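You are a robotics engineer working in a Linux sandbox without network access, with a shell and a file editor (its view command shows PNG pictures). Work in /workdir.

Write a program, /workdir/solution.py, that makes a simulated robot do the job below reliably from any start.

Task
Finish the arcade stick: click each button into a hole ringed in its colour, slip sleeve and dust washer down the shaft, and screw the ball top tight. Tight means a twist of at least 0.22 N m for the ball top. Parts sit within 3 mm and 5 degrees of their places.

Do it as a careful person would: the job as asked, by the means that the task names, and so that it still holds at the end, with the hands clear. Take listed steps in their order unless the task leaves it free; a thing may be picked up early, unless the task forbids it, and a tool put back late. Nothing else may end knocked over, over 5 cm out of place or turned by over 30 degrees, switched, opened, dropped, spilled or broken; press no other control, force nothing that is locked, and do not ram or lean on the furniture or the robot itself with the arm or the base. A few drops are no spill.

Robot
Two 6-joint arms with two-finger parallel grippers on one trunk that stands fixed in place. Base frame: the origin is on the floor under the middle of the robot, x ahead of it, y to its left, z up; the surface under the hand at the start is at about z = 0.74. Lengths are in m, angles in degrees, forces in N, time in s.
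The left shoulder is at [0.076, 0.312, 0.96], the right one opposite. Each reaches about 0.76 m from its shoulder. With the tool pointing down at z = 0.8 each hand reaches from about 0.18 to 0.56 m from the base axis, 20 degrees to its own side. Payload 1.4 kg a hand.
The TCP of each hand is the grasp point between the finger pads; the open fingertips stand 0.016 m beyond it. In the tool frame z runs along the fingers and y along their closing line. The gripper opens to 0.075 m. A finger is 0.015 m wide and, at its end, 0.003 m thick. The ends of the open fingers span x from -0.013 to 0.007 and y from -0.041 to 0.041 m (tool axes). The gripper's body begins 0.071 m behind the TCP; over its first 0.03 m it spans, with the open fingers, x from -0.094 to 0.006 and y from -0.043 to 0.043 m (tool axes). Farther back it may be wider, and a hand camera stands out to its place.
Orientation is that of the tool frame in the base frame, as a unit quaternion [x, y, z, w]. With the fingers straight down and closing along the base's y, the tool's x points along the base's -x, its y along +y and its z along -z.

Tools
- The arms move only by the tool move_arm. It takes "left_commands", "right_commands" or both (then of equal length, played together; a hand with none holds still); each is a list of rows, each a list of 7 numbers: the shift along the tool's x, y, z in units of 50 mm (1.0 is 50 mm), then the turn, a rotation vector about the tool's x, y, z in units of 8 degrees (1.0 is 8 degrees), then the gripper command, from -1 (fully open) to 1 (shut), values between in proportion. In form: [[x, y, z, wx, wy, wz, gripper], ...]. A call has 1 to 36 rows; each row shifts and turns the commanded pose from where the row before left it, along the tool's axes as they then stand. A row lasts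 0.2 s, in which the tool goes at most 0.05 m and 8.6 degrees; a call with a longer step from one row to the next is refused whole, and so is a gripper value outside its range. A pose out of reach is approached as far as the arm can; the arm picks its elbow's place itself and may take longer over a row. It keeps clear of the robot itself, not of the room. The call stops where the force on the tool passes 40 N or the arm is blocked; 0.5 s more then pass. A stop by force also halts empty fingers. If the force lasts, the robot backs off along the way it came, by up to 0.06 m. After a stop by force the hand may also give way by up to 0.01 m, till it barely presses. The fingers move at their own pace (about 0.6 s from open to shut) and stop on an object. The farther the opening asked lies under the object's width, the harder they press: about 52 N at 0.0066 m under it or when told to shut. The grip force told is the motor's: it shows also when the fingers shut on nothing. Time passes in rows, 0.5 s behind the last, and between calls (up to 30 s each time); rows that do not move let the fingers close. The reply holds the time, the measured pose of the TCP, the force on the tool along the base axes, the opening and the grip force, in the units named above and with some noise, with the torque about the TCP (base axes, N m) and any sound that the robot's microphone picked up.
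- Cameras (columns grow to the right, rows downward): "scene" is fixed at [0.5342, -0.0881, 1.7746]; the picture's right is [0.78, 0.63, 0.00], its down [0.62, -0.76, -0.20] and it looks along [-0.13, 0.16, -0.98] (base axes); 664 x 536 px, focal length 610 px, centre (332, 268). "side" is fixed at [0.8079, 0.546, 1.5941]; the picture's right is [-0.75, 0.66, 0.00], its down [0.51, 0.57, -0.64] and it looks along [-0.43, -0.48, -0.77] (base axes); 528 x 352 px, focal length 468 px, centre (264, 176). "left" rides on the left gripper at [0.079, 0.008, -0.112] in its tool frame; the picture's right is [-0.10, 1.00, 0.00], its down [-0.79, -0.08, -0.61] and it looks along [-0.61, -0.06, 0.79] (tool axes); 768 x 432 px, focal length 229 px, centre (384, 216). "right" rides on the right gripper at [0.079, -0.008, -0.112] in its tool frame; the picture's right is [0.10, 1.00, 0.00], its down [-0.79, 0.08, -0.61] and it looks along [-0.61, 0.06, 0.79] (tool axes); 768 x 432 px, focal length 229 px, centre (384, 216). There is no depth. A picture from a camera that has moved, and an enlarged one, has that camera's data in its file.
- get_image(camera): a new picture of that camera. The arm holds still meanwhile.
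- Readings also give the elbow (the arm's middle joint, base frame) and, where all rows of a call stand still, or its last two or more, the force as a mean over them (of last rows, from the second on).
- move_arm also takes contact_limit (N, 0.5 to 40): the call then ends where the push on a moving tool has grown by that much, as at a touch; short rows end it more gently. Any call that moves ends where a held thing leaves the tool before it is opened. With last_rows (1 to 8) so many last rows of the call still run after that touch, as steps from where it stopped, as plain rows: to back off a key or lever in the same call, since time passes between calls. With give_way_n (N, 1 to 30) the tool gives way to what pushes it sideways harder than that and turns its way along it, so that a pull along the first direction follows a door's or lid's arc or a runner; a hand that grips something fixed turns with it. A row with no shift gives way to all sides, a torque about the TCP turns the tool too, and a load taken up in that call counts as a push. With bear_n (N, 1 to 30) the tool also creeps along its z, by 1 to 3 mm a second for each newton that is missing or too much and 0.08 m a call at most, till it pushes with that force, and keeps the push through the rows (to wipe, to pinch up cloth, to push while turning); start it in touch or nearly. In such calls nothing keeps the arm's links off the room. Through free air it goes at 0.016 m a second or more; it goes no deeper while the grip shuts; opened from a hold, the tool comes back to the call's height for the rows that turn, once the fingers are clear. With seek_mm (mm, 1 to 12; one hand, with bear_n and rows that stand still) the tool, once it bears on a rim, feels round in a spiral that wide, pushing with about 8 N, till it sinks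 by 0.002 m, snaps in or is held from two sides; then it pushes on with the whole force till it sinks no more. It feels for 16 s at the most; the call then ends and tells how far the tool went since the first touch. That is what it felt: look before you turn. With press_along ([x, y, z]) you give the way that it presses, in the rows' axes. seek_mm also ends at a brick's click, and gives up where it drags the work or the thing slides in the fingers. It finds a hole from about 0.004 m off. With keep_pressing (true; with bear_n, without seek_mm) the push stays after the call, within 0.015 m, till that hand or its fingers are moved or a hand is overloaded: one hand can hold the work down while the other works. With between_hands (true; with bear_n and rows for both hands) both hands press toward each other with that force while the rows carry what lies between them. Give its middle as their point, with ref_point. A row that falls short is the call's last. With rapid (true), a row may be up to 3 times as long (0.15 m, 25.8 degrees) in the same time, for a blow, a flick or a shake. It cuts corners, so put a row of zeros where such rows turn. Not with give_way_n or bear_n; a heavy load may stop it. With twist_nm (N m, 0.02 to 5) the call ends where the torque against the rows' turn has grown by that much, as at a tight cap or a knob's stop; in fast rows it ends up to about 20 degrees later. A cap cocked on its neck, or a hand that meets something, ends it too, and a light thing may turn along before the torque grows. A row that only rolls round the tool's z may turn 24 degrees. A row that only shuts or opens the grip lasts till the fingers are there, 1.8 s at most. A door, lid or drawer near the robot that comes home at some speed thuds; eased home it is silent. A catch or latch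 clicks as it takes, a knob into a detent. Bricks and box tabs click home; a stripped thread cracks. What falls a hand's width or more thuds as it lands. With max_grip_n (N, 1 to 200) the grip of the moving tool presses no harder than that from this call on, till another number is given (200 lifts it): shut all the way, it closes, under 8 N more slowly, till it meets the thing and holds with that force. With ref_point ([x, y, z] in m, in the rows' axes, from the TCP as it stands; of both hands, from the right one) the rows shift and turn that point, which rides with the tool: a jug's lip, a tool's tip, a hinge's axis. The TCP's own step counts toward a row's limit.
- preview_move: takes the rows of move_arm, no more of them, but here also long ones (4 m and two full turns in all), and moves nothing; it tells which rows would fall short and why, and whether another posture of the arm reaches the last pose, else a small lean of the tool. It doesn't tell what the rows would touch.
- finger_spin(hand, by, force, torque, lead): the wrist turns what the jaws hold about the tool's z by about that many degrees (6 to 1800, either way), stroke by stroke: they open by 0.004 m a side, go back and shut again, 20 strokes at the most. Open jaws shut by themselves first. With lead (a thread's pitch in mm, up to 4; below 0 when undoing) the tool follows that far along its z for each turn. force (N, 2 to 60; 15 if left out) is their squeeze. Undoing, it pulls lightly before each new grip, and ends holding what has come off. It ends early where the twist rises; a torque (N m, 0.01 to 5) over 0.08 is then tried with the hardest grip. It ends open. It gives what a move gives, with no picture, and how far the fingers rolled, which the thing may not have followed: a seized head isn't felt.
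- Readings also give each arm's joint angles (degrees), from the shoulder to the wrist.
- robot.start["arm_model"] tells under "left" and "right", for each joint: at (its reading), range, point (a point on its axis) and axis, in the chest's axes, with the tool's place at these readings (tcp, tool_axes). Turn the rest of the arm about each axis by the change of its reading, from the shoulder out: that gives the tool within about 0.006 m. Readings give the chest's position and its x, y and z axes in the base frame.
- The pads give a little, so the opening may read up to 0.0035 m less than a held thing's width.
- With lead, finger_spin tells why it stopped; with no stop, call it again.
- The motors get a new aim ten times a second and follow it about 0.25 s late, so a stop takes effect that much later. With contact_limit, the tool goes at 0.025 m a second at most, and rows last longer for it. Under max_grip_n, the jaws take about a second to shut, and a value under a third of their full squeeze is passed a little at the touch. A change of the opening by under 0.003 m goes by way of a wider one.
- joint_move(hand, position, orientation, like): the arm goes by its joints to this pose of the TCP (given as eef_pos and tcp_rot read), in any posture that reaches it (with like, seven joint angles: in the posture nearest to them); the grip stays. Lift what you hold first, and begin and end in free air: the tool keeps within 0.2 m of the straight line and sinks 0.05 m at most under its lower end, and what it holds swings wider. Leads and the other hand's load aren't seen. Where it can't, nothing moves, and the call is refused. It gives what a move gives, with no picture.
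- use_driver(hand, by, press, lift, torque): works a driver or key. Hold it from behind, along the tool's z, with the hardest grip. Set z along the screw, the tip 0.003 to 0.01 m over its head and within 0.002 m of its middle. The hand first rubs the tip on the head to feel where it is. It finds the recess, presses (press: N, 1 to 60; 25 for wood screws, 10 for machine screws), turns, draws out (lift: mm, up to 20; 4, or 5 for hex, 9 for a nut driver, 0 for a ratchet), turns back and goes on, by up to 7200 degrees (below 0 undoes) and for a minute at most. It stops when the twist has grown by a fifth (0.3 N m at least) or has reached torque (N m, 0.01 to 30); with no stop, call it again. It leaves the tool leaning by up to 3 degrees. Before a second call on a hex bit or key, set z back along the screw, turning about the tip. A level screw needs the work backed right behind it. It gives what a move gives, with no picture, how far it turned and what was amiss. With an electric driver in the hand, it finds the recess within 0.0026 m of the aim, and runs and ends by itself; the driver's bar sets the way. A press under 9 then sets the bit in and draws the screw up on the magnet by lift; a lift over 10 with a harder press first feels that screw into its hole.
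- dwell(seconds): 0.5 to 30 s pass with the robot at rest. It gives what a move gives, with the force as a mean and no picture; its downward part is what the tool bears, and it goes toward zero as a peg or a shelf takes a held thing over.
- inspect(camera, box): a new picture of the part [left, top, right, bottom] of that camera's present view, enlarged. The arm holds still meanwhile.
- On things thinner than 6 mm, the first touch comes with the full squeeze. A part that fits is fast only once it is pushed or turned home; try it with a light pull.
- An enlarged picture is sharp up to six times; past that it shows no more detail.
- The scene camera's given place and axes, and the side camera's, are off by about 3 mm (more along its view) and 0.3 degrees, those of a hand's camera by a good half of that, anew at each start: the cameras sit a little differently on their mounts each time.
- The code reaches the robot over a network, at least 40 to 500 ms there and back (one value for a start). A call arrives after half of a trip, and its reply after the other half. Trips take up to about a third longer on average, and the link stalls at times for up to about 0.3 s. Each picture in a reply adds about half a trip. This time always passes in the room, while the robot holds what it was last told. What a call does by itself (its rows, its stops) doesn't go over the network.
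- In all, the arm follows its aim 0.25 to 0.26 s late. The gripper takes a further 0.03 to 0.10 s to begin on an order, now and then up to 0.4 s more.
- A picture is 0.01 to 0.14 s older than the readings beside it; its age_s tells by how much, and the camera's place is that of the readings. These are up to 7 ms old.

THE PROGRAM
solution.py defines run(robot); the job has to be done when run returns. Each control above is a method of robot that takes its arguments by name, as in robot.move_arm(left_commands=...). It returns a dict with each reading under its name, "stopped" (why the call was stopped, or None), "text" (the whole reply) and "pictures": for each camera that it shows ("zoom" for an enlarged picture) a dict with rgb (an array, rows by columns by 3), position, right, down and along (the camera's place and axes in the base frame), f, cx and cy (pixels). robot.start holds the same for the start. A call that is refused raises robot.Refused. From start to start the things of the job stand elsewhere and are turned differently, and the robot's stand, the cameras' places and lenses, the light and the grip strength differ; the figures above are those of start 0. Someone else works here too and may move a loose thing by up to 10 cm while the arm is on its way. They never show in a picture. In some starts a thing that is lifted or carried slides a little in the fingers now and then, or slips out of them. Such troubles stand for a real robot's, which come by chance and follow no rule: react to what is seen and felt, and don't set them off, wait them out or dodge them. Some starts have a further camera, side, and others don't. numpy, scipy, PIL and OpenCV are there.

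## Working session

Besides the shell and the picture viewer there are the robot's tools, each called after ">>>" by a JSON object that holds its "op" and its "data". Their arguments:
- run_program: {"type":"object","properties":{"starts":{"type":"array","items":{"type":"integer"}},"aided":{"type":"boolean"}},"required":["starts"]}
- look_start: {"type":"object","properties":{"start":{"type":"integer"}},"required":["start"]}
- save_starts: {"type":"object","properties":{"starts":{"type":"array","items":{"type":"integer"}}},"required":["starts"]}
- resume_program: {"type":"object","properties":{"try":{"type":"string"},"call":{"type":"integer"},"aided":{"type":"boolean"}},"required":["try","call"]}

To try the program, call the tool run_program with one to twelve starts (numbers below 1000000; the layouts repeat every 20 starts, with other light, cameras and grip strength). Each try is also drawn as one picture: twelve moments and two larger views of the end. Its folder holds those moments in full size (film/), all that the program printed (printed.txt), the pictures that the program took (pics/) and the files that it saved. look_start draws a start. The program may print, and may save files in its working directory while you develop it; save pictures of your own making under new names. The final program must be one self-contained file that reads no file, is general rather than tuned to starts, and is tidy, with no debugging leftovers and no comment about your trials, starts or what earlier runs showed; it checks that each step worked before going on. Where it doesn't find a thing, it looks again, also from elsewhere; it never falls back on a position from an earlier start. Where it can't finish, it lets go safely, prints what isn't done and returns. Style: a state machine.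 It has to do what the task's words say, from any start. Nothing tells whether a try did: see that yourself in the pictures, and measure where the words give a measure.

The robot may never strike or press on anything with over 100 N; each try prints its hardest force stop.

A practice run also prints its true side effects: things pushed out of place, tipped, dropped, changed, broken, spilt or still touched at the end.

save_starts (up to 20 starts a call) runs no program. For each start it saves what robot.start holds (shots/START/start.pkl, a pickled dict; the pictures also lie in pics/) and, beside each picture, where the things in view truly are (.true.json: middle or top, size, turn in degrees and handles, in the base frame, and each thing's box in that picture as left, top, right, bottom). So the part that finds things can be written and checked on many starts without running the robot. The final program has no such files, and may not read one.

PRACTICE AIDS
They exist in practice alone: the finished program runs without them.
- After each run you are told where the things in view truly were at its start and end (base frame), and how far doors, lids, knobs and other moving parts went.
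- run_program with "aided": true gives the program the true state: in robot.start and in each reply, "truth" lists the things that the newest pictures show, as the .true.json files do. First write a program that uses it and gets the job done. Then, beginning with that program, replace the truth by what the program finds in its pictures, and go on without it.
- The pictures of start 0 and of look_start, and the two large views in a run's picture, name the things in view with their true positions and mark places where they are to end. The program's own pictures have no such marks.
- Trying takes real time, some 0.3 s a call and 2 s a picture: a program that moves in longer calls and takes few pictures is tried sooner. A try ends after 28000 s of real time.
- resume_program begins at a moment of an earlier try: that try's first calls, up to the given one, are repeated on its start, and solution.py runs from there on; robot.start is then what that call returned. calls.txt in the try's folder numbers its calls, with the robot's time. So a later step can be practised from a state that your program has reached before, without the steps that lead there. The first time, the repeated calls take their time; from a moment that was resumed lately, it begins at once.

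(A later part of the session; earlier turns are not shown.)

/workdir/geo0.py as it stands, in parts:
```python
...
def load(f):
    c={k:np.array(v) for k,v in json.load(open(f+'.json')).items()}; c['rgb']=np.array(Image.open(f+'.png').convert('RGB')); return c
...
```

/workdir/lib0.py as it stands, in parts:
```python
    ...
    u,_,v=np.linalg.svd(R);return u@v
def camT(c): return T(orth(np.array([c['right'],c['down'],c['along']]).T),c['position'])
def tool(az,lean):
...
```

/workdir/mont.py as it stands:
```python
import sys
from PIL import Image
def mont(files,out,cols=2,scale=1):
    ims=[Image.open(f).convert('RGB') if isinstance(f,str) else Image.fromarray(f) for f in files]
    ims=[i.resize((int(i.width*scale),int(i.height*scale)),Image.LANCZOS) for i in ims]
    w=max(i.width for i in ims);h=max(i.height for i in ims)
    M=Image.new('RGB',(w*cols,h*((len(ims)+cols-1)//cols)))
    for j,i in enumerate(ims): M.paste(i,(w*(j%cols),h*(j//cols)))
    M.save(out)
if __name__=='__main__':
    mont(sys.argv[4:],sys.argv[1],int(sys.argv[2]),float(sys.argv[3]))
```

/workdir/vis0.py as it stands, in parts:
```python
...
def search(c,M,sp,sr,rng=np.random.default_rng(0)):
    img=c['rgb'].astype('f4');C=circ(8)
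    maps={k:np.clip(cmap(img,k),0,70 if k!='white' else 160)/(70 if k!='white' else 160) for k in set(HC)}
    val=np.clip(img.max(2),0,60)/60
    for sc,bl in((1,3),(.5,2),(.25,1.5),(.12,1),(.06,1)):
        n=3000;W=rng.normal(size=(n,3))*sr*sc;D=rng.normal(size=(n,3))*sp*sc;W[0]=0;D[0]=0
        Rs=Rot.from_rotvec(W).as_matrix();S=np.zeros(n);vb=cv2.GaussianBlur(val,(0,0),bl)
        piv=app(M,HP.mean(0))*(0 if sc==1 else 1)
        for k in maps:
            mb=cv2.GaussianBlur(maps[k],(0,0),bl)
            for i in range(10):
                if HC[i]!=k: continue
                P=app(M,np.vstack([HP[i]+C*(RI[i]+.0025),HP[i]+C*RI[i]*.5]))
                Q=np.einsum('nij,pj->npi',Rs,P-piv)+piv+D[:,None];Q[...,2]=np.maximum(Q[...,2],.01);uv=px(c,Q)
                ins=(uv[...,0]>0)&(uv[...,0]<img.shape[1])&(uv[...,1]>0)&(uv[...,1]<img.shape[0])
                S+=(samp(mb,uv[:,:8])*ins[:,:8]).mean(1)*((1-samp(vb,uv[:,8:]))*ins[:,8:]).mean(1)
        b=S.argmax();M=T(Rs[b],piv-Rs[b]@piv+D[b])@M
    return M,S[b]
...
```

View /tmp/a.png

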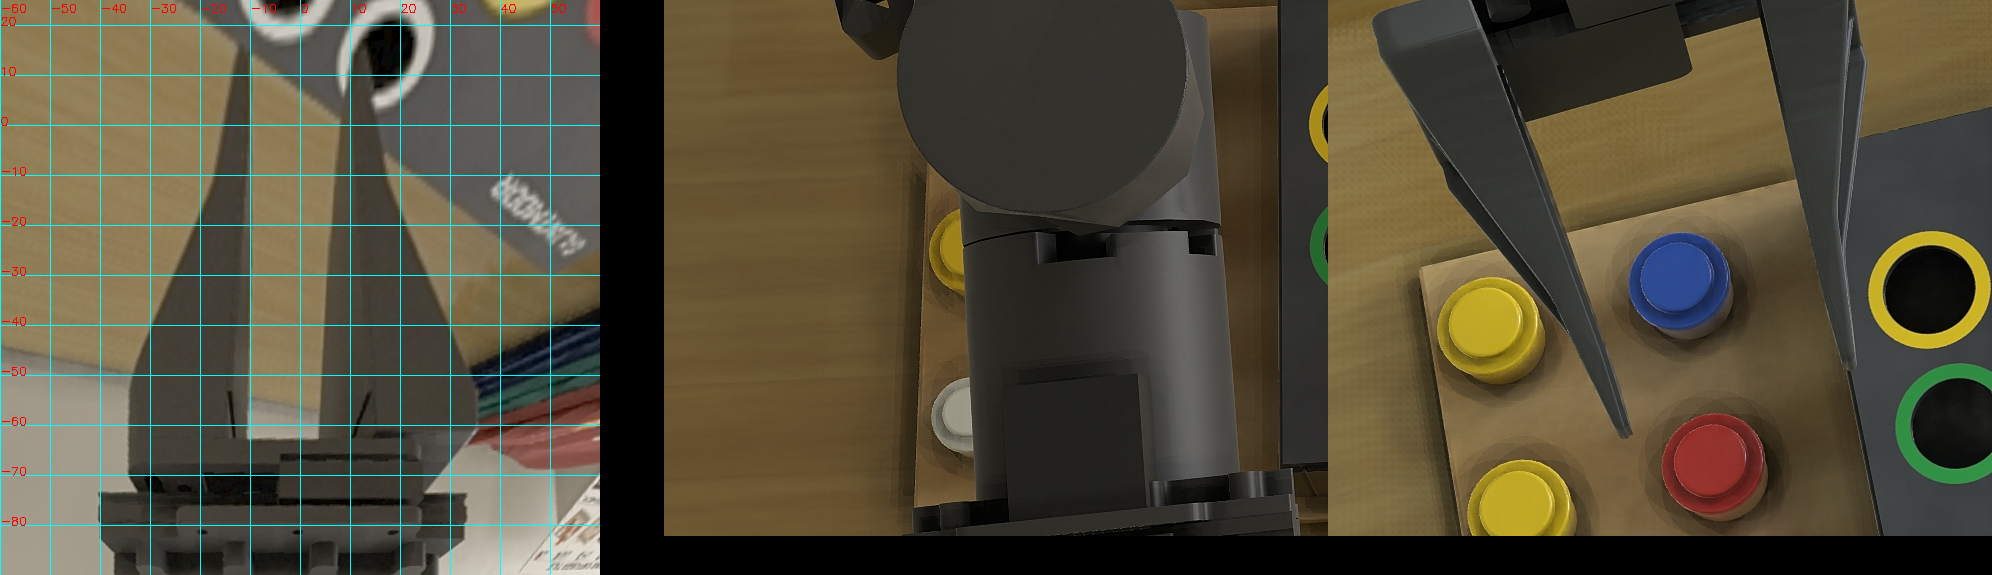

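```bash
mkdir -p /workdir/src; cd /workdir; cat > src/a_vision.py <<'E'
"""Finish the arcade stick: ten buttons, the shaft sleeve, the dust washer and the ball top.

Lengths are in mm, angles in degrees and poses are 4x4 matrices. The case frame has its origin in
the middle of the panel's face, x away from the robot, y to the left and z up. The arms' readings
are too coarse for the fits, so every fine move is steered by the hand cameras: the printed rings
tell where a hand is, and a part's outline tells where it lies or how it sits in the fingers.
"""
from collections import namedtuple
from dataclasses import dataclass, field

import cv2
import numpy as np
from scipy.optimize import least_squares
from scipy.spatial.transform import Rotation

# ---------------------------------------------------------------------------------- the kit

TABLE_HEIGHT = 740.0
TABLE_Z, BOARD_Z = -58.0, -50.0
CASE_HALF, BOARD_HALF = np.array([92.5, 140.0]), np.array([100.0, 278.0])
SHAFT = np.array([-6.0, 80.0, 0.0])
SHAFT_TOP, SHOULDER_TOP, SHAFT_CIRCLE = 34.0, 25.0, 35.3
RING_WIDTH = 4.5
SEATED_Z = -20.0

# A shape is a stack of cylinders: radius, bottom, top, rounding below, rounding above.
# grip_z is the height on the part at which it is gripped, pad_z where that lies on the fingers.
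Kind = namedtuple("Kind", "name colour shape grip_z pad_z width gap")


def button_kind(colour, radius):
    shape = [(radius - 0.3, 0, 20.2, 2, 0), (radius + 1.6, 20.2, 23.5, 0, 1), (radius - 3.2, 23.5, 27.3, 0, 0.7)]
    return Kind(colour + " button", colour, shape, 21.8, 10, 2 * radius + 3.2, 7)


BUTTONS = {colour: button_kind(colour, 12 if colour == "white" else 15)
           for colour in ("red", "yellow", "blue", "green", "white")}
SLEEVE = Kind("sleeve", "white", [(7, 0, 26, 0.3, 0.3)], 19, 9, 14, 8)
WASHER = Kind("dust washer", "orange", [(19, 0, 2, 0.2, 0.2)], 1, 11.5, 38, 6)
BALL = Kind("ball top", "orange", [(17.5, -2, 33, 17.5, 17.5)], 15.5, 10, 35, 4)

Hole = namedtuple("Hole", "colour centre radius")
HOLES = [Hole(colour, np.array([x, y, 0.0]), 12.1 if colour == "white" else 15.1) for colour, x, y in (
    ("red", 4, 8), ("yellow", 18, -32), ("blue", 18, -72), ("green", 12, -112), ("green", -42, 8),
    ("blue", -28, -32), ("red", -28, -72), ("yellow", -34, -112), ("white", 66, -52), ("white", 66, -96))]

# Weights on red, green and blue that make a colour stand out from wood and from the dark panel.
CONTRAST = {"red": (1, -0.6, -0.4), "green": (-0.6, 1, -0.4), "blue": (-0.6, -0.4, 1),
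            "yellow": (0.3, 0.7, -1), "orange": (1, -0.6, -0.4), "white": (-0.2, 0.2, 1)}

# ---------------------------------------------------------------------------------- geometry

UP = np.array([0.0, 0.0, 1.0])


def frame(rotation=np.eye(3), origin=(0, 0, 0)):
    pose = np.eye(4)
    pose[:3, :3], pose[:3, 3] = rotation, origin
    return pose


def shift(offset):
    return frame(origin=offset)


def inverse(pose):
    return frame(pose[:3, :3].T, -pose[:3, :3].T @ pose[:3, 3])


def apply(pose, points):
    return np.asarray(points, float) @ pose[:3, :3].T + pose[:3, 3]


def turn(degrees):
    return Rotation.from_rotvec(degrees, degrees=True).as_matrix()


def turn_vector(rotation):
    return Rotation.from_matrix(rotation).as_rotvec(degrees=True)


def turn_about(point, degrees):
    rotation = turn(degrees)
    return frame(rotation, point - rotation @ point)


def unit(vectors):
    return vectors / np.maximum(np.linalg.norm(vectors, axis=-1, keepdims=True), 1e-9)


def length(vector):
    return float(np.linalg.norm(vector))


def angle_between(a, b):
    return float(np.degrees(np.arccos(np.clip(unit(a) @ unit(b), -1, 1))))


def circle(count):
    angles = np.arange(count) * 2 * np.pi / count
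    return np.stack([np.cos(angles), np.sin(angles), 0 * angles], 1)


def middle(kind):
    return UP * (kind.shape[0][1] + kind.shape[-1][2]) / 2


def size(kind):
    return max(kind.width, kind.shape[-1][2])


def behind_cylinder(points, eye, radius, bottom, top, reach=0.0):
    """Whether the sight lines to the points, drawn on by reach, pass through an upright cylinder."""
    ray = eye - points
    a = (ray[:, :2] ** 2).sum(1) + 1e-9
    b = (ray[:, :2] * points[:, :2]).sum(1)
    root = b * b - a * ((points[:, :2] ** 2).sum(1) - radius ** 2)
    half = np.sqrt(np.maximum(root, 0))
    rise = np.where(np.abs(ray[:, 2]) < 1e-9, 1e-9, ray[:, 2])
    low, high = (bottom - points[:, 2]) / rise, (top - points[:, 2]) / rise
    enter = np.maximum(np.maximum((-b - half) / a, np.minimum(low, high)), -reach)
    leave = np.minimum(np.minimum((-b + half) / a, np.maximum(low, high)), 1)
    return (root > 0) & (enter < leave)


def behind_part(points, eye, kind, pose, margin):
    points, eye = apply(inverse(pose), points), apply(inverse(pose), eye)
    if kind is BALL:
        ray, centre = unit(eye - points), middle(BALL) - points
        return (np.linalg.norm(np.cross(ray, centre), axis=1) < BALL.width / 2 + margin) & ((ray * centre).sum(1) > 0)
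    return np.any([behind_cylinder(points, eye, radius + margin, bottom - margin, top + margin)
                   for radius, bottom, top, _, _ in kind.shape], 0)


def silhouette(shape, eye, count=48):
    """Points on the outline of a shape seen from the eye, with the surface's normals there."""
    distance, bearing = np.hypot(eye[0], eye[1]), np.arctan2(eye[1], eye[0])
    around = bearing + (np.arange(count) + 0.5) * 2 * np.pi / count
    radial = np.stack([np.cos(around), np.sin(around), 0 * around], 1)
    all_points, all_normals = [], []
    for index, (radius, bottom, top, round_below, round_above) in enumerate(shape):
        points, normals = [], []
        for height, rounding, side in ((bottom + round_below, round_below, -1), (top - round_above, round_above, 1)):
            sight = np.stack([distance * np.cos(around - bearing) - radius + rounding,
                              np.full(count, eye[2] - height)], 1)
            away = np.linalg.norm(sight, axis=1, keepdims=True)
            across = sight[:, ::-1] * (1, -1) / away
            across = unit(across * np.sign(across[:, :1]) + sight * rounding / away ** 2)
            normal = radial * across[:, :1] + UP * across[:, 1:]
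            on_rim = across[:, 1] * side > 0
            points.append((radial * (radius - rounding) + UP * height + normal * rounding)[on_rim])
            normals.append(normal[on_rim])
        wall = top - round_above - bottom - round_below
        steps = int(wall * abs(distance / length(eye)) * count / (2 * np.pi * max(radius, 10)))
        if distance > radius and steps:
            heights = bottom + round_below + (np.arange(steps) + 0.5) / steps * wall
            for side in (-1, 1):
                normal = turn(UP * np.degrees(bearing + side * np.arccos(radius / distance)))[:, 0]
                points.append(normal * radius + UP * heights[:, None])
                normals.append(np.tile(normal, (steps, 1)))
        points, normals = np.vstack(points), np.vstack(normals)
        free = np.ones(len(points), bool)
        for other, (radius, bottom, top, _, _) in enumerate(shape):
            if other != index:
                free &= ~behind_cylinder(points, eye, radius + 0.2, bottom - 0.2, top + 0.2, reach=1)
        all_points.append(points[free])
        all_normals.append(normals[free])
    return np.vstack(all_points), np.vstack(all_normals)


# ---------------------------------------------------------------------------------- pictures

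def ramp(value, low, high):
    return np.clip((value - low) / (high - low), 0, 1)


def sample(image, pixels):
    grid = (pixels - 0.5).astype(np.float32).reshape(-1, pixels.shape[-2], 2)
    values = cv2.remap(image, grid, None, cv2.INTER_LINEAR, borderMode=cv2.BORDER_CONSTANT)
    return values.reshape(pixels.shape[:-1] + image.shape[2:])


class View:
    """A picture with its camera. hidden tells which points, in the camera's frame, are covered."""

    def __init__(self, picture):
        self.rgb = np.asarray(picture["rgb"], np.float32)
        self.focal = float(picture["f"])
        self.centre = np.array([picture["cx"], picture["cy"]], float)
        self.size = np.array(self.rgb.shape[1::-1], float)
        axes = np.array([picture["right"], picture["down"], picture["along"]], float).T
        self.pose = frame(Rotation.from_matrix(axes).as_matrix(), 1000 * np.array(picture["position"]))
        self.hidden = lambda points: np.zeros(len(points), bool)
        self.masks = {}

    def project(self, points):
        return self.centre + self.focal * points[..., :2] / np.maximum(points[..., 2:], 1)

    def ray(self, pixel):
        return np.append((pixel - self.centre) / self.focal, 1)

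    def shows(self, points, border=3):
        pixels = self.project(points)
        framed = ((pixels > border) & (pixels < self.size - border)).all(-1)
        return framed & (points[:, 2] > 20) & ~self.hidden(points)

    def mask(self, colour):
        """How much each pixel looks like the colour, from 0 to 1."""
        if not self.masks:
            soft = cv2.GaussianBlur(self.rgb, (0, 0), 0.7)
            red, green, blue = np.moveaxis(np.log(soft + 4), 2, 0)
            warm, sunny = red - green, green - blue
            self.masks = {
                "red": ramp(warm - 0.9 * sunny, 0.12, 0.4),
                "green": ramp(np.minimum(-warm, sunny), 0.1, 0.3),
                "blue": ramp(-sunny, 0.08, 0.28),
                "yellow": ramp(sunny - 2 * np.abs(warm - 0.15), 0.6, 0.85),
                "orange": ramp(warm, 0.36, 0.5) * ramp(sunny - 0.6 * warm, 0, 0.2),
                "white": ramp(np.abs(sunny - 0.05) + np.abs(warm), 0.5, 0.3) * ramp(soft[..., 2], 60, 90)}
        return self.masks[colour]

    def edges(self, pixels, normals, weights, reach):
        """Along each normal, the offset of the steepest fall of the weighted colour, and if there is one."""
        spacing = max(0.5, reach / 12)
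        steps = np.arange(-int(reach / spacing) - 3, int(reach / spacing) + 4) * spacing
        profile = (sample(self.rgb, pixels[:, None] + steps[:, None] * normals[:, None]) * weights[:, None]).sum(2)
        fall = profile[:, :-2] - profile[:, 2:]
        fall = (fall[:, :-2] + 2 * fall[:, 1:-1] + fall[:, 2:]) / 4
        peak, row = np.clip(fall.argmax(1), 1, fall.shape[1] - 2), np.arange(len(pixels))
        before, best, after = fall[row, peak - 1], fall[row, peak], fall[row, peak + 1]
        between = np.clip((before - after) / np.minimum(before - 2 * best + after, -1e-6), -2, 2)
        return steps[peak + 2] + spacing * between / 2, (best > 4) & (best >= before) & (best >= after)


Fit = namedtuple("Fit", "pose count share")


def refine(view, pose, model, reaches, pivot, slack_mm, slack_deg, near=0.8):
    """Pulls a model's edges onto the picture's, within ever shorter reaches (pixels).

    pose is the model's in the camera's frame. The slacks are how far it is likely to be off,
    in place and in turn about the pivot. The fit tells how many visible edge points agree.
    """
    stiffness = np.diag([slack_mm ** -2.0] * 3 + [np.radians(slack_deg) ** -2.0] * 3)
    change, agree = np.zeros(6), np.zeros(0, bool)
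    for reach in reaches:
        points, normals, weights = model(inverse(pose)[:3, 3])
        seen = view.shows(apply(pose, points))
        points, weights = points[seen], weights[seen]
        if len(points) < 12:
            return Fit(pose, 0, 0.0)
        normals = unit((normals[seen] @ pose[:3, :3].T)[:, :2])
        pixels = view.project(apply(pose, points))
        offsets, found = view.edges(pixels, normals, weights, reach)
        edges = pixels + offsets[:, None] * normals
        for _ in range(4):
            placed = apply(pose, points)
            misses = ((edges - view.project(placed)) * normals).sum(1)
            trust = found / (1 + (3 * misses / reach) ** 2) ** 2
            slope = np.column_stack([normals, -(normals * placed[:, :2]).sum(1) / placed[:, 2]])
            slope *= view.focal / placed[:, 2:]
            slope = np.hstack([slope, np.cross(placed - pivot, slope)])
            step = np.linalg.solve(slope.T @ (slope * trust[:, None]) + stiffness,
                                   slope.T @ (trust * misses) - stiffness @ change)
            pose = shift(step[:3]) @ turn_about(pivot, np.degrees(step[3:])) @ pose
            pivot, change = pivot + step[:3], change + step
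        agree = found & (np.abs(misses) < near)
    return Fit(pose, int(agree.sum()), float(agree.mean()))


def panel_model(filled):
    """The edges of the coloured rings and of the circle round the shaft, less what buttons cover."""
    rims = [(hole.centre, hole.radius + grow, side, hole.colour, 32)
            for hole in HOLES for grow, side in ((0, -1), (RING_WIDTH, 1))]
    rims += [(SHAFT, SHAFT_CIRCLE + 0.6 * side, side, "white", 64) for side in (-1, 1)]
    points = np.vstack([centre + circle(count) * radius for centre, radius, _, _, count in rims])
    outward = np.vstack([circle(count) * side for _, _, side, _, count in rims])
    weights = np.vstack([np.tile(CONTRAST[colour], (count, 1)) for _, _, _, colour, count in rims])

    def model(eye):
        normals = np.cross(np.cross(UP, outward), eye - points)
        free = np.ones(len(points), bool)
        for hole in filled:
            free &= ~behind_part(points, eye, BUTTONS[hole.colour], shift(hole.centre + UP * SEATED_Z), 1.0)
        return points[free], normals[free], weights[free]
    return model


def ring_score(view, poses):
    """For many poses of the case at once: how well the rings' colours lie where they should."""
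    score = np.zeros(len(poses))
    for hole in HOLES:
        ring = hole.centre + circle(10) * (hole.radius + RING_WIDTH / 2)
        pixels = view.project(np.einsum("nij,pj->npi", poses[:, :3, :3], ring) + poses[:, None, :3, 3])
        score += sample(cv2.GaussianBlur(view.mask(hole.colour), (0, 0), 1.2), pixels).mean(1)
    return score


def search_panel(view, pose, slack_mm, slack_deg):
    """A rough pose of the case near a guess, by rounds of ever closer random tries."""
    random = np.random.default_rng(0)
    for scale in (1, 0.5, 0.25, 0.12):
        pivot = apply(pose, HOLES[2].centre) * (scale < 1)
        turns = turn(random.normal(size=(4000, 3)) * slack_deg * scale)
        moves = np.tile(np.eye(4), (len(turns), 1, 1))
        moves[1:, :3, :3] = turns[1:]
        moves[1:, :3, 3] = (pivot - turns @ pivot + random.normal(size=(len(turns), 3)) * slack_mm * scale)[1:]
        poses = moves @ pose
        pose = poses[ring_score(view, poses).argmax()]
    return pose


def fit_panel(view, guess, filled, pivot, slack_mm, slack_deg):
    """The case's pose in the camera's frame, or None where too little of the panel shows."""
    model, reaches = panel_model(filled), (6, 4, 3, 2, 1.5)
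    fit = refine(view, guess, model, reaches, pivot, slack_mm, slack_deg)
    if fit.count and fit.share < 0.7:
        rough = search_panel(view, guess, slack_mm, slack_deg)
        fit = max(fit, refine(view, rough, model, reaches, pivot, slack_mm, slack_deg), key=lambda f: f.count)
    return fit if fit.count >= 70 and fit.share >= 0.55 else None


def search_part(view, kind, pose, slack_mm):
    """Slides and scales a part's outline over the picture to where the part's colour fills it best."""
    centre = apply(pose, middle(kind))
    points, normals = silhouette(kind.shape, inverse(pose)[:3, 3], 32)
    points = apply(pose, points)
    seen = view.shows(points)
    if seen.sum() < 8:
        return pose, 0.0
    scale = view.focal / centre[2]
    band = max(1.2, 0.06 * kind.width * scale)
    normals = unit((normals[seen] @ pose[:3, :3].T)[:, :2]) * band
    outline = view.project(points[seen]) - view.project(centre)
    steps = np.arange(-int(slack_mm * scale / band) - 1, int(slack_mm * scale / band) + 2) * band
    places = view.project(centre) + np.stack(np.meshgrid(steps, steps), -1).reshape(-1, 1, 2)
    mask = cv2.GaussianBlur(view.mask(kind.colour), (0, 0), band / 2)
    best = (-1.0, None, None)
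    for zoom in 1 + np.array([0, -0.7, 0.7]) * min(slack_mm / centre[2], 0.1):
        inner = sample(mask, places + outline * zoom - normals).mean(1)
        core = sample(mask, places + outline * zoom * 0.5).mean(1)
        score = (2 * inner + core) / 3 - sample(mask, places + outline * zoom + normals).mean(1)
        if score.max() > best[0]:
            best = (float(score.max()), places[score.argmax(), 0], zoom)
    score, pixel, zoom = best
    return shift(unit(view.ray(pixel)) * length(centre) / zoom - centre) @ pose, score


def fit_part(view, kind, guess, slack_mm, slack_deg):
    """A part's pose in the camera's frame near a guess, or None where it isn't there."""
    pose, score = search_part(view, kind, guess, slack_mm)
    if score < 0.25:
        return None
    pivot = apply(pose, middle(kind))
    scale = view.focal / pivot[2]

    def model(eye):
        points, normals = silhouette(kind.shape, eye, 64 if scale > 3 else 40)
        return points, normals, np.tile(CONTRAST[kind.colour], (len(points), 1))
    reaches = [max(reach * scale, least) for reach, least in ((2.5, 3), (1.5, 2.5), (0.8, 2), (0.5, 1.5), (0.35, 1.5))]
    fit = refine(view, pose, model, reaches, pivot, slack_mm, slack_deg, near=max(0.7, 0.2 * scale))
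    return fit if fit.share >= 0.45 else None
E
cat > t9.py <<'E'
import pickle,time,sys
exec(open('src/a_vision.py').read())
np.set_printoptions(suppress=True,linewidth=200,precision=2)
def mm(M): M=M.copy();M[:3,3]*=1000;return M
L=pickle.load(open('runs/007_start8/log.pkl','rb'))
for i,e in enumerate(L[:140]):
    if e['kind']!='pic' or 'M' not in e: continue
    v=View(e['c']);M=mm(e['M']);t=time.time();cam=mm(e['cam'])
    if not e['zoom']:
        if i%3: continue
        f=fit_panel(v,shift([2,-2,1])@M,[HOLES[5]] if i>60 else [],inverse(cam)[:3,3],4,1.5)
        if f: print(i,f.count,round(f.share,2),apply(inverse(f.pose),inverse(cam)[:3,3])-apply(inverse(M),inverse(cam)[:3,3]),turn_vector(f.pose[:3,:3]@M[:3,:3].T),round(time.time()-t,2))
        else: print(i,'none',round(time.time()-t,2))
    elif e['tag'] in('pre','gripped'):
        k,p=('blue',(-66,-190,-50)) if i<60 else ('red',(-2,-190,-50))
        f=fit_part(v,BUTTONS[k],M@shift(np.add(p,[3,-3,2])),6,2);print(i,e['tag'],f and (f.count,f.share,(inverse(M)@f.pose)[:3,3]-p,(inverse(M)@f.pose)[:3,2]*57),round(time.time()-t,2))
    elif e['tag'] in('lifted','above','in'):
        k='blue' if i<60 else 'red';R=turn([0,-20,0]).T@np.diag([-1,1,-1]);R=R if R[0,2]<0 else turn([0,-20,0])@np.diag([-1,1,-1])
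        G=frame(R,np.array([0,0,10])-R@[0,0,21.8])
        f=fit_part(v,BUTTONS[k],inverse(cam)@G,4,2);print(i,e['tag'],f and (f.count,f.share,(cam@f.pose)[:3,3],apply(cam@f.pose,UP*21.8),(cam@f.pose)[:3,2]*57),round(time.time()-t,2))
E
python t9.py
```

```text
14 pre None 0.04
18 none 0.34
21 gripped None 0.02
24 lifted (44, 0.6285714285714286, array([ 6.82,  0.69, 30.24]), array([-0.14,  0.06,  9.59]), array([-18.2 ,  -1.66, -53.99])) 0.02
30 588 0.77 [-0.14 -0.05  0.16] [ 0.1   0.04 -0.04] 0.01
36 584 0.76 [-0.03 -0.03  0.07] [ 0.11  0.04 -0.07] 0.01
42 584 0.76 [-0.03 -0.01  0.05] [ 0.1   0.05 -0.07] 0.01
43 above (31, 0.45588235294117646, array([ 8.49, -0.02, 25.27]), array([2.54, 0.07, 4.3 ]), array([-15.56,   0.23, -54.84])) 0.02
45 576 0.75 [-0.06 -0.05  0.1 ] [ 0.1   0.03 -0.06] 0.01
51 576 0.75 [-0.04 -0.01  0.01] [ 0.1   0.01 -0.04] 0.01
52 in None 0.02
54 599 0.78 [-0.06  0.03 -0.06] [0.08 0.04 0.  ] 0.01
66 626 0.86 [-0.09  0.03 -0.11] [0.02 0.07 0.04] 0.01
72 618 0.85 [-0.11 -0.01 -0.01] [ 0.02  0.04 -0.  ] 0.01
84 412 0.58 [-0.59 -0.82  0.75] [-0.07  0.15  0.1 ] 0.35
85 pre (50, 0.7142857142857143, array([ 1.22, -2.94, -1.84]), array([ 2.47, -0.06, 56.95])) 0.02
87 none 0.36
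92 gripped (46, 0.6571428571428571, array([-1.2 , -1.3 ,  1.03]), array([-2.17, -0.13, 56.96])) 0.02
95 lifted (46, 0.6571428571428571, array([ 8.76, -0.09, 29.89]), array([1.98, 0.18, 9.17]), array([-17.74,   0.72, -54.16])) 0.02
99 505 0.84 [-0.04 -0.1   0.2 ] [ 0.02 -0.01 -0.04] 0.01
105 506 0.83 [-0.07 -0.05  0.17] [-0.09 -0.05 -0.01] 0.01
108 above (44, 0.6111111111111112, array([ 8.13, -0.25, 32.04]), array([ 0.91,  0.42, 11.48]), array([-18.88,   1.75, -53.75])) 0.02
114 508 0.83 [-0.09 -0.04  0.12] [ 0.06  0.03 -0.01] 0.01
117 in (38, 0.5277777777777778, array([ 8.23, -0.28, 31.94]), array([ 0.87,  0.47, 11.44]), array([-19.24,   1.97, -53.62])) 0.02
126 524 0.88 [-0.02  0.2  -0.3 ] [-0.23  0.16  0.11] 0.01
132 512 0.87 [ 0.05  0.24 -0.34] [-0.32  0.14  0.06] 0.01
```

```bash
cd /workdir; cat > dv.py <<'E'
import pickle,time,sys
from mont import mont
exec(open('src/a_vision.py').read())
np.set_printoptions(suppress=True,linewidth=200,precision=2)
def mm(M): M=M.copy();M[:3,3]*=1000;return M
def ov(v,pose,kind,gam=.7,crop=True):
    im=np.ascontiguousarray((255*(v.rgb/255)**gam).astype('u1'))
    if pose is None: return im
    P,N=silhouette(kind.shape,inverse(pose)[:3,3],96);U=v.project(apply(pose,P))
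    s=1
    if crop:
        c=U.mean(0);r=int(np.abs(U-c).max()*1.25);x0,y0=int(c[0]-r),int(c[1]-r);s=380/(2*r)
        im=cv2.warpAffine(im,np.array([[s,0,-x0*s+(s-1)/2],[0,s,-y0*s+(s-1)/2]]),(380,380),flags=cv2.INTER_CUBIC);U=(U-[x0,y0])*s
    for u in U: cv2.circle(im,(int(u[0]*8-4),int(u[1]*8-4)),8,(255,0,255),-1,cv2.LINE_AA,3)
    return im
E
cat > t9.py <<'E'
from dv import *
L=pickle.load(open('runs/007_start8/log.pkl','rb'))
ims=[]
for i in(14,24,43,92,108):
    v=View(L[i]['c']);k='blue' if i<60 else 'red'
    W=np.array(CONTRAST[k]);lin=v.rgb@W;s=cv2.GaussianBlur(v.rgb,(0,0),.7);ch=(s@W)/(s.sum(2)+20)*400
    ims+=[np.clip(x,0,255).astype('u1')[:,150:620] for x in(v.rgb,v.mask(k)*255,lin*2+60,ch*.6+80)]
mont(ims,'/tmp/a.png',4,.8)
E
python t9.py
```

```text
(no output)
```

View /tmp/a.png

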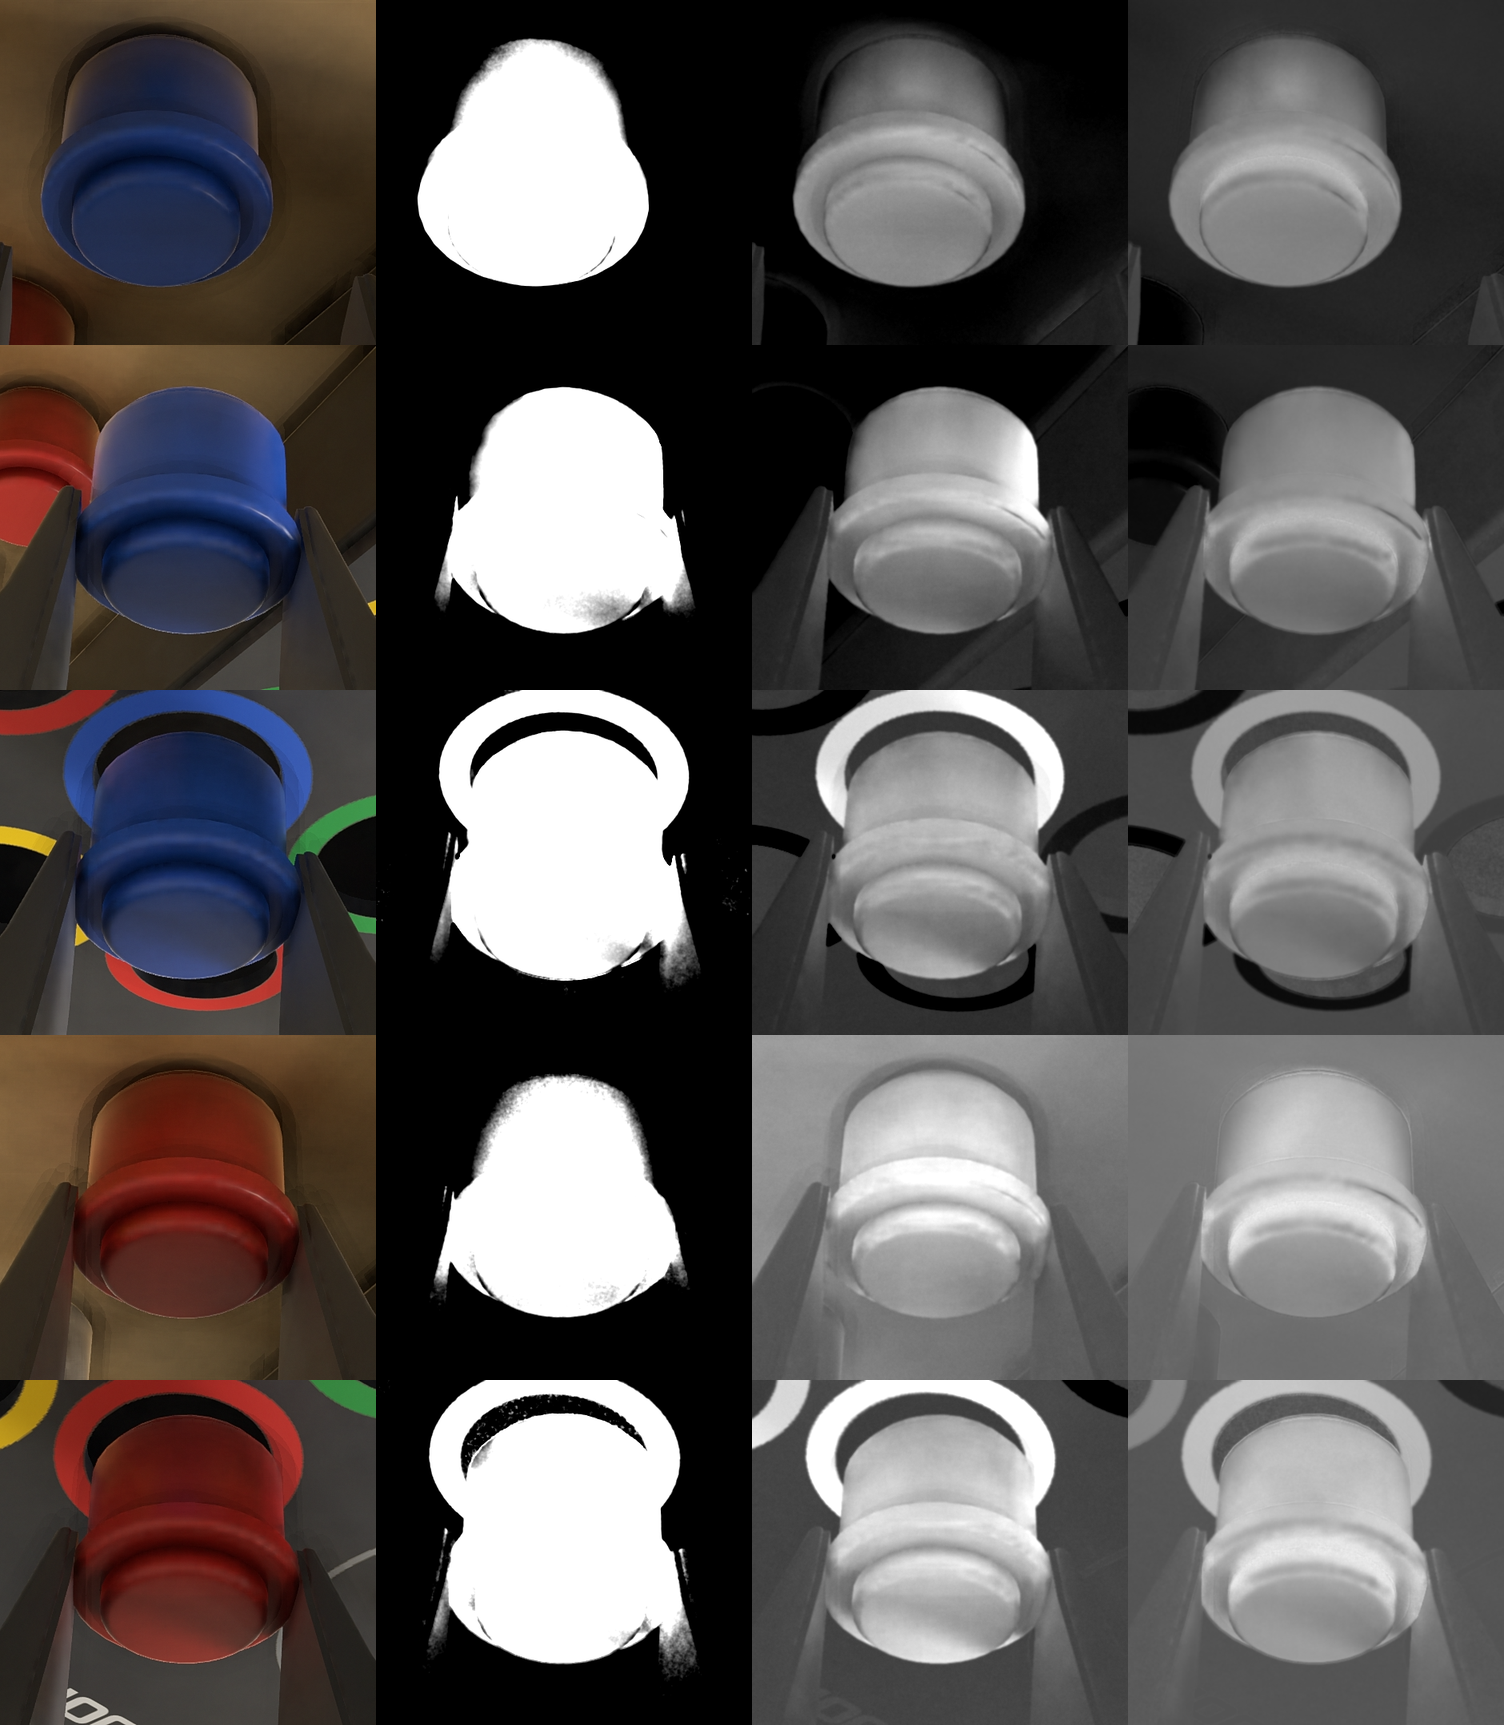

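```bash
cd /workdir; python - <<'E'
s=open('src/a_vision.py').read()
s=s.replace("""def behind_cylinder(points, eye, radius, bottom, top, reach=0.0):
    \"\"\"Whether the sight lines to the points, drawn on by reach, pass through an upright cylinder.\"\"\"""","""def behind_cylinder(points, eye, radius, bottom, top):
    \"\"\"Whether the sight lines to the points pass through an upright cylinder.\"\"\"""")
s=s.replace("np.minimum(low, high)), -reach)","np.minimum(low, high)), 0)")
s=s.replace("radius + 0.2, bottom - 0.2, top + 0.2, reach=1)","radius + 0.1, bottom - 0.1, top + 0.1)")
a=s.index("    def edges(self");b=s.index("def panel_model")
s=s[:a]+'''    def steps_across(self, pixels, normals, reach):
        """Offsets along each normal and the change of red, green and blue at each of them."""
        offsets = np.arange(-int(2 * reach) - 3, int(2 * reach) + 4) / 2
        line, along = pixels[:, None] + offsets[:, None] * normals[:, None], normals[:, None, ::-1] * (1, -1)
        profile = sum(sample(self.rgb, line + along * side) for side in (-1, 0, 1)) / 3
        fall = profile[:, :-2] - profile[:, 2:]
        return offsets[2:-2], (fall[:, :-2] + 2 * fall[:, 1:-1] + fall[:, 2:]) / 4

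    def edges(self, pixels, normals, weights, reach):
        """Along each normal, the offset of the strongest edge, and whether there is one.

        With weights it is a fall of that mix of red, green and blue, else any change.
        """
        offsets, fall = self.steps_across(pixels, normals, reach)
        fall = np.linalg.norm(fall, axis=2) if weights is None else (fall * weights[:, None]).sum(2)
        peak, row = np.clip(fall.argmax(1), 1, len(offsets) - 2), np.arange(len(pixels))
        before, best, after = fall[row, peak - 1], fall[row, peak], fall[row, peak + 1]
        between = np.clip((before - after) / np.minimum(before - 2 * best + after, -1e-6), -2, 2)
        return offsets[peak] + between / 4, (best > 3.5) & (best >= before) & (best >= after)

    def slopes(self, points, normals, pivot):
        """How far edge points move across themselves in the picture with a shift and a turn (radians)."""
        slope = np.column_stack([normals, -(normals * points[:, :2]).sum(1) / points[:, 2]])
        slope *= self.focal / points[:, 2:]
        return np.hstack([slope, np.cross(points - pivot, slope)])


Fit = namedtuple("Fit", "pose count share")


def visible_edges(view, pose, model):
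    """A model's edge points in view, their normals in the picture and their colour weights."""
    points, normals, weights = model(inverse(pose)[:3, 3])
    seen = view.shows(apply(pose, points))
    return points[seen], unit((normals[seen] @ pose[:3, :3].T)[:, :2]), None if weights is None else weights[seen]


def refine(view, pose, model, reaches, pivot, slack_mm, slack_deg, near=0.8):
    """Pulls a model's edges onto the picture's, within ever shorter reaches (pixels).

    pose is the model's in the camera's frame. The slacks are how far it is likely to be off,
    in place and in turn about the pivot. The fit tells how many visible edge points agree.
    """
    stiffness = np.diag([slack_mm ** -2.0] * 3 + [np.radians(slack_deg) ** -2.0] * 3)
    change, agree = np.zeros(6), np.zeros(0, bool)
    for reach in reaches:
        points, normals, weights = visible_edges(view, pose, model)
        if len(points) < 12:
            return Fit(pose, 0, 0.0)
        pixels = view.project(apply(pose, points))
        offsets, found = view.edges(pixels, normals, weights, reach)
        edges = pixels + offsets[:, None] * normals
        for _ in range(4):
            placed = apply(pose, points)
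            misses = ((edges - view.project(placed)) * normals).sum(1)
            trust = found / (1 + (2 * misses / reach) ** 2) ** 2
            slope = view.slopes(placed, normals, pivot)
            step = np.linalg.solve(slope.T @ (slope * trust[:, None]) + stiffness,
                                   slope.T @ (trust * misses) - stiffness @ change)
            pose = shift(step[:3]) @ turn_about(pivot, np.degrees(step[3:])) @ pose
            pivot, change = pivot + step[:3], change + step
        agree = found & (np.abs(misses) < near)
    return Fit(pose, int(agree.sum()), float(agree.mean()))


'''+s[b:]
a=s.index("def fit_part")
s=s[:a]+'''def snap_outline(view, pose, model, pivot, across_mm, along_mm, slack_deg):
    """Of many random poses near a rough one, that whose outline runs along the most sharp edges.

    Glossy parts take on the colour of their surroundings at the rim, so sharpness is what counts.
    """
    random = np.random.default_rng(0)
    for scale in (1, 0.45, 0.2):
        points, normals, _ = visible_edges(view, pose, model)
        if len(points) < 12:
            break
        points, sight = apply(pose, points), unit(pivot)
        tries = random.normal(size=(3000, 6)) * scale
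        tries[0] = 0
        tries[:, :3] = tries[:, :3] * across_mm + np.outer(tries[:, :3] @ sight, sight) * (along_mm - across_mm)
        tries[:, 3:] *= np.radians(slack_deg)
        moves = tries @ view.slopes(points, normals, pivot).T
        offsets, fall = view.steps_across(view.project(points), normals, 3 * moves.std() + 4)
        strength = np.linalg.norm(fall, axis=2).astype(np.float32)
        sharp = np.maximum(strength - 0.8 * cv2.blur(strength, (17, 1)), 0)
        sharp = cv2.GaussianBlur(sharp / (sharp + 2.5), (0, 1), max(0.3 * moves.std(), 0.5))
        columns = np.clip(np.rint(2 * (moves - offsets[0])).astype(int), 0, len(offsets) - 1)
        best = tries[sharp[np.arange(len(points)), columns].mean(1).argmax()]
        pose = shift(best[:3]) @ turn_about(pivot, np.degrees(best[3:])) @ pose
        pivot = pivot + best[:3]
    return pose


def fit_part(view, kind, guess, slack_mm, slack_deg):
    """A part's pose in the camera's frame near a guess, or None where it isn't there."""
    pose, score = search_part(view, kind, guess, slack_mm)
    if score < 0.25:
        return None
    pivot = apply(pose, middle(kind))
    scale = view.focal / pivot[2]

    def model(eye):
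        return *silhouette(kind.shape, eye, 96 if scale > 3 else 48), None
    pose = snap_outline(view, pose, model, pivot, 1.0, slack_mm / 2, slack_deg / 2)
    fit = refine(view, pose, model, (2, 1.5, 1.5) if scale > 3 else (1.5, 1), apply(pose, middle(kind)),
                 slack_mm, slack_deg, near=1.0 if scale > 3 else 0.6)
    return fit if fit.share >= 0.4 else None
'''
s=s.replace('''    best = (-1.0, None, None)
    for zoom in 1 + np.array([0, -0.7, 0.7]) * min(slack_mm / centre[2], 0.1):
        inner = sample(mask, places + outline * zoom - normals).mean(1)
        core = sample(mask, places + outline * zoom * 0.5).mean(1)
        score = (2 * inner + core) / 3 - sample(mask, places + outline * zoom + normals).mean(1)
        if score.max() > best[0]:
            best = (float(score.max()), places[score.argmax(), 0], zoom)
    score, pixel, zoom = best
    return shift(unit(view.ray(pixel)) * length(centre) / zoom - centre) @ pose, score
''','''    inside = (2 * sample(mask, places + outline - normals) + sample(mask, places + outline / 2)).mean(1) / 3
    score = inside - sample(mask, places + outline + normals).mean(1)
    near_best = np.maximum(score - score.max() + 0.04, 0)
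    near_best *= np.linalg.norm(places[:, 0] - places[score.argmax(), 0], axis=1) < 2.5 * band
    pixel = near_best @ places[:, 0] / near_best.sum()
    return shift(unit(view.ray(pixel)) * length(centre) - centre) @ pose, float(score.max())
''').replace("Slides and scales a part's","Slides a part's")
open('src/a_vision.py','w').write(s)
E
cat > t9.py <<'E'
from dv import *
L=pickle.load(open('runs/007_start8/log.pkl','rb'));ims=[]
for i,e in enumerate(L[:165]):
    if e['kind']!='pic' or 'M' not in e: continue
    v=View(e['c']);M=mm(e['M']);t=time.time();cam=mm(e['cam']);k,p=('blue',(-66,-190,-50)) if i<60 else ('red',(-2,-190,-50)) if i<140 else ('yellow',(-66,-254,-50))
    if e['tag'] in('pre','gripped'):
        f=fit_part(v,BUTTONS[k],M@shift(np.add(p,[3,-3,2])),6,2);print(i,e['tag'],f and (f.count,round(f.share,2),(inverse(M)@f.pose)[:3,3]-p,(inverse(M)@f.pose)[:3,2]*57,apply(cam@f.pose,UP*21.8)),round(time.time()-t,2))
    elif e['tag'] in('lifted','above','in'):
        R=turn([0,-20,0]).T@np.diag([-1,1,-1]);R=R if R[0,2]<0 else turn([0,-20,0])@np.diag([-1,1,-1])
        G=frame(R,np.array([0,0,10])-R@[0,0,21.8])
        f=fit_part(v,BUTTONS[k],inverse(cam)@G,4,2);print(i,e['tag'],f and (f.count,round(f.share,2),(cam@f.pose)[:3,3],(cam@f.pose)[:3,2]*57,apply(cam@f.pose,UP*21.8)),round(time.time()-t,2))
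    else: continue
    ims.append(ov(v,f and f.pose,BUTTONS[k])[:380,:380])
mont(ims,'/tmp/a.png',5,1)
E
python t9.py
```

```text
14 pre (131, 0.67, array([ 0.1 , -5.32,  1.56]), array([ 0.21,  0.25, 57.  ]), array([ 8.36, -4.06, 27.63])) 0.08
21 gripped (112, 0.58, array([ 0.19, -0.02, -0.05]), array([-0.24, -1.72, 56.97]), array([-0.02,  0.06,  9.54])) 0.05
24 lifted (94, 0.49, array([ 7.21,  0.52, 30.3 ]), array([-20.52,  -0.91, -53.17]), array([-0.64,  0.17,  9.97])) 0.05
43 above (119, 0.62, array([ 6.92,  0.47, 30.27]), array([-18.28,  -1.12, -53.98]), array([-0.07,  0.04,  9.62])) 0.05
52 in (102, 0.53, array([ 8.36,  0.19, 28.55]), array([-19.08,  -0.24, -53.71]), array([1.06, 0.1 , 8.01])) 0.05
85 pre (116, 0.59, array([-0.67, -4.02,  0.1 ]), array([ 0.19,  0.16, 57.  ]), array([ 7.85, -3.48, 28.55])) 0.05
92 gripped (105, 0.54, array([ 0.16, -0.41, -0.89]), array([-1.46, -0.31, 56.98]), array([ 0.84,  0.42, 11.78])) 0.05
95 lifted (118, 0.61, array([ 7.69,  0.41, 32.85]), array([-18.76,  -0.62, -53.82]), array([ 0.52,  0.18, 12.27])) 0.05
108 above (129, 0.66, array([ 7.98, -0.12, 32.29]), array([-18.63,   0.62, -53.86]), array([ 0.86,  0.12, 11.69])) 0.05
117 in (122, 0.63, array([ 8.01, -0.17, 32.27]), array([-18.67,   0.84, -53.85]), array([ 0.87,  0.15, 11.67])) 0.05
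162 pre (145, 0.74, array([-1.1 , -4.57,  1.06]), array([ 0.32,  0.01, 57.  ]), array([ 6.88, -4.31, 27.57])) 0.05
```

View /tmp/a.png

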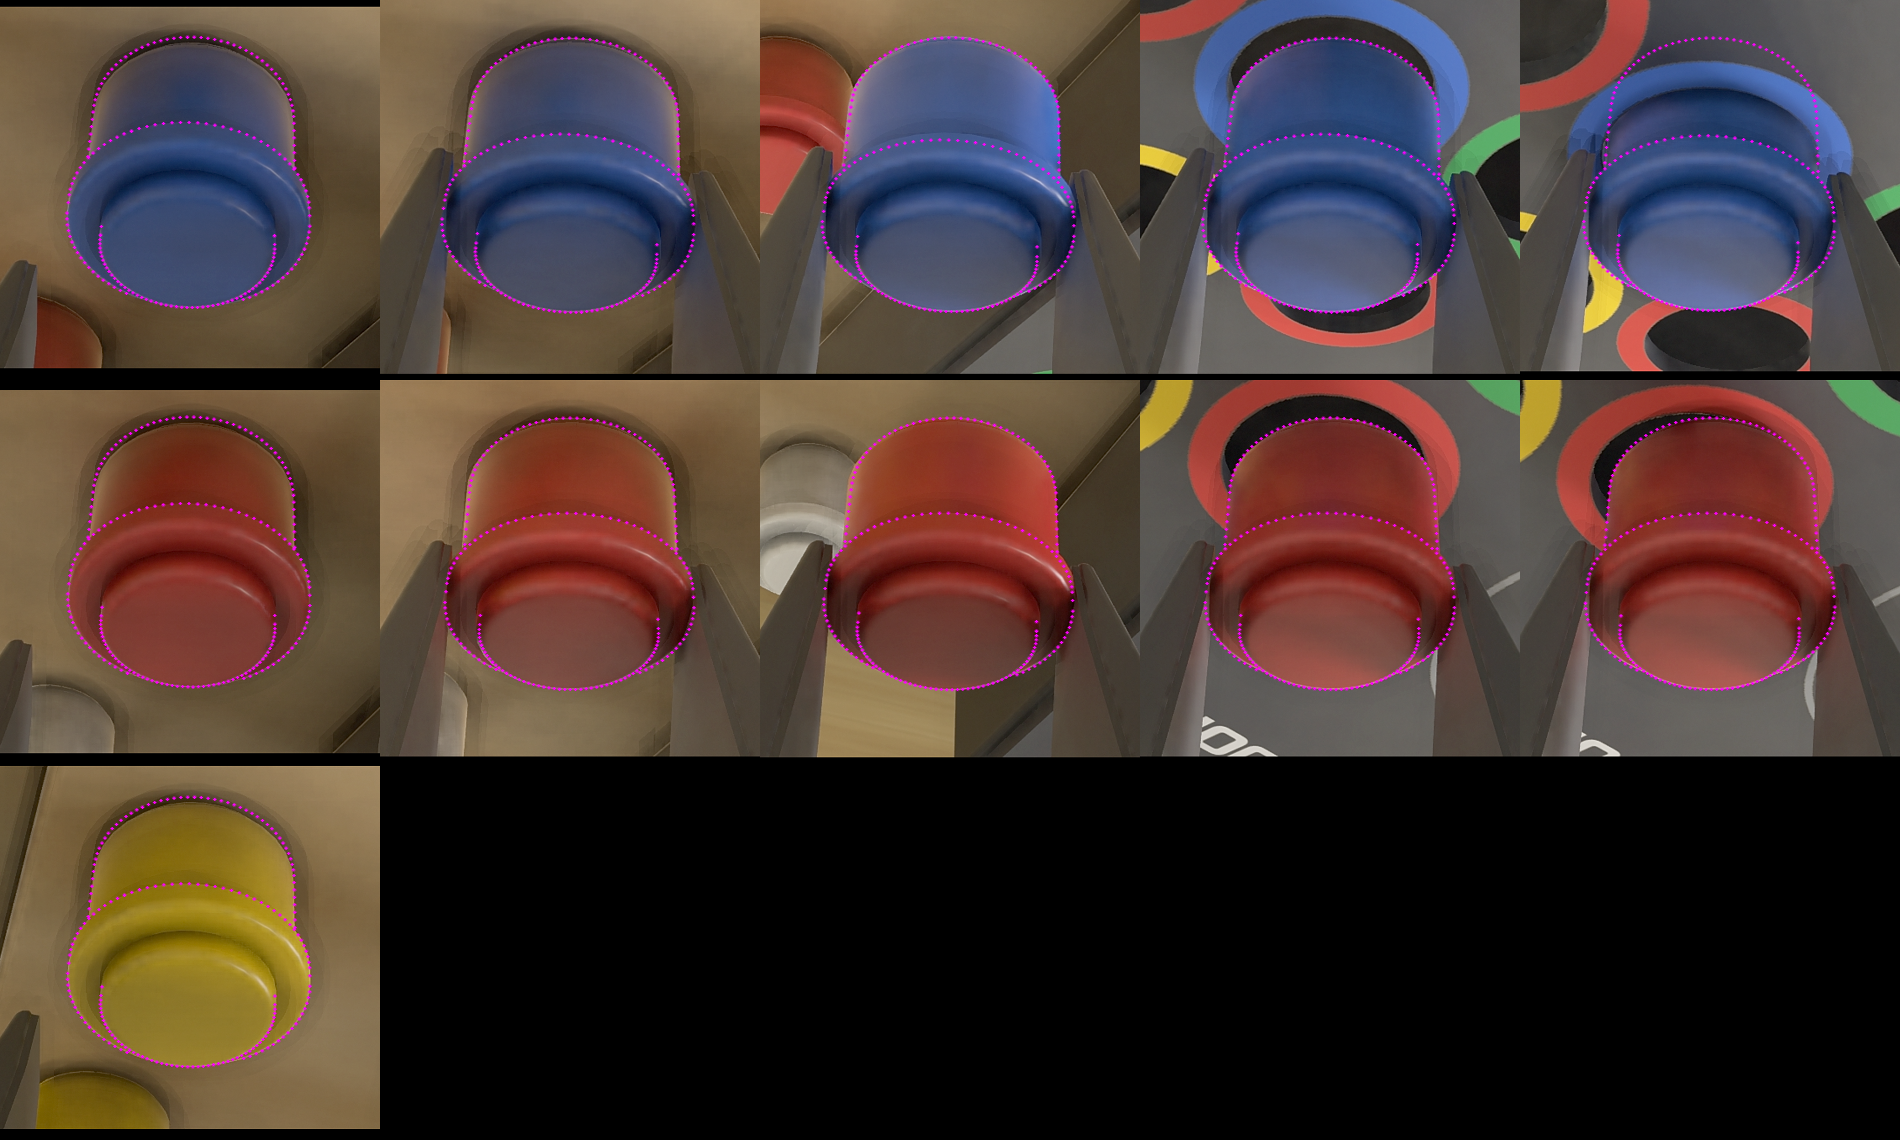

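```bash
cd /workdir; cat > t10.py <<'E'
from dv import *
L=pickle.load(open('runs/007_start8/log.pkl','rb'));L5=pickle.load(open('runs/005_start6/log.pkl','rb'))
g=lambda a:(255*(a/255.)**.7).astype('u1')
ims=[cv2.resize(g(L[i]['c']['rgb'][30:246,200:584]),None,fx=2,fy=2,interpolation=cv2.INTER_CUBIC) for i in(24,162)]+[g(L5[i]['c']['rgb']) for i in(9,10,11,14)]
mont(ims,'/tmp/a.png',2,1)
E
python t10.py
```

```text
(no output)
```

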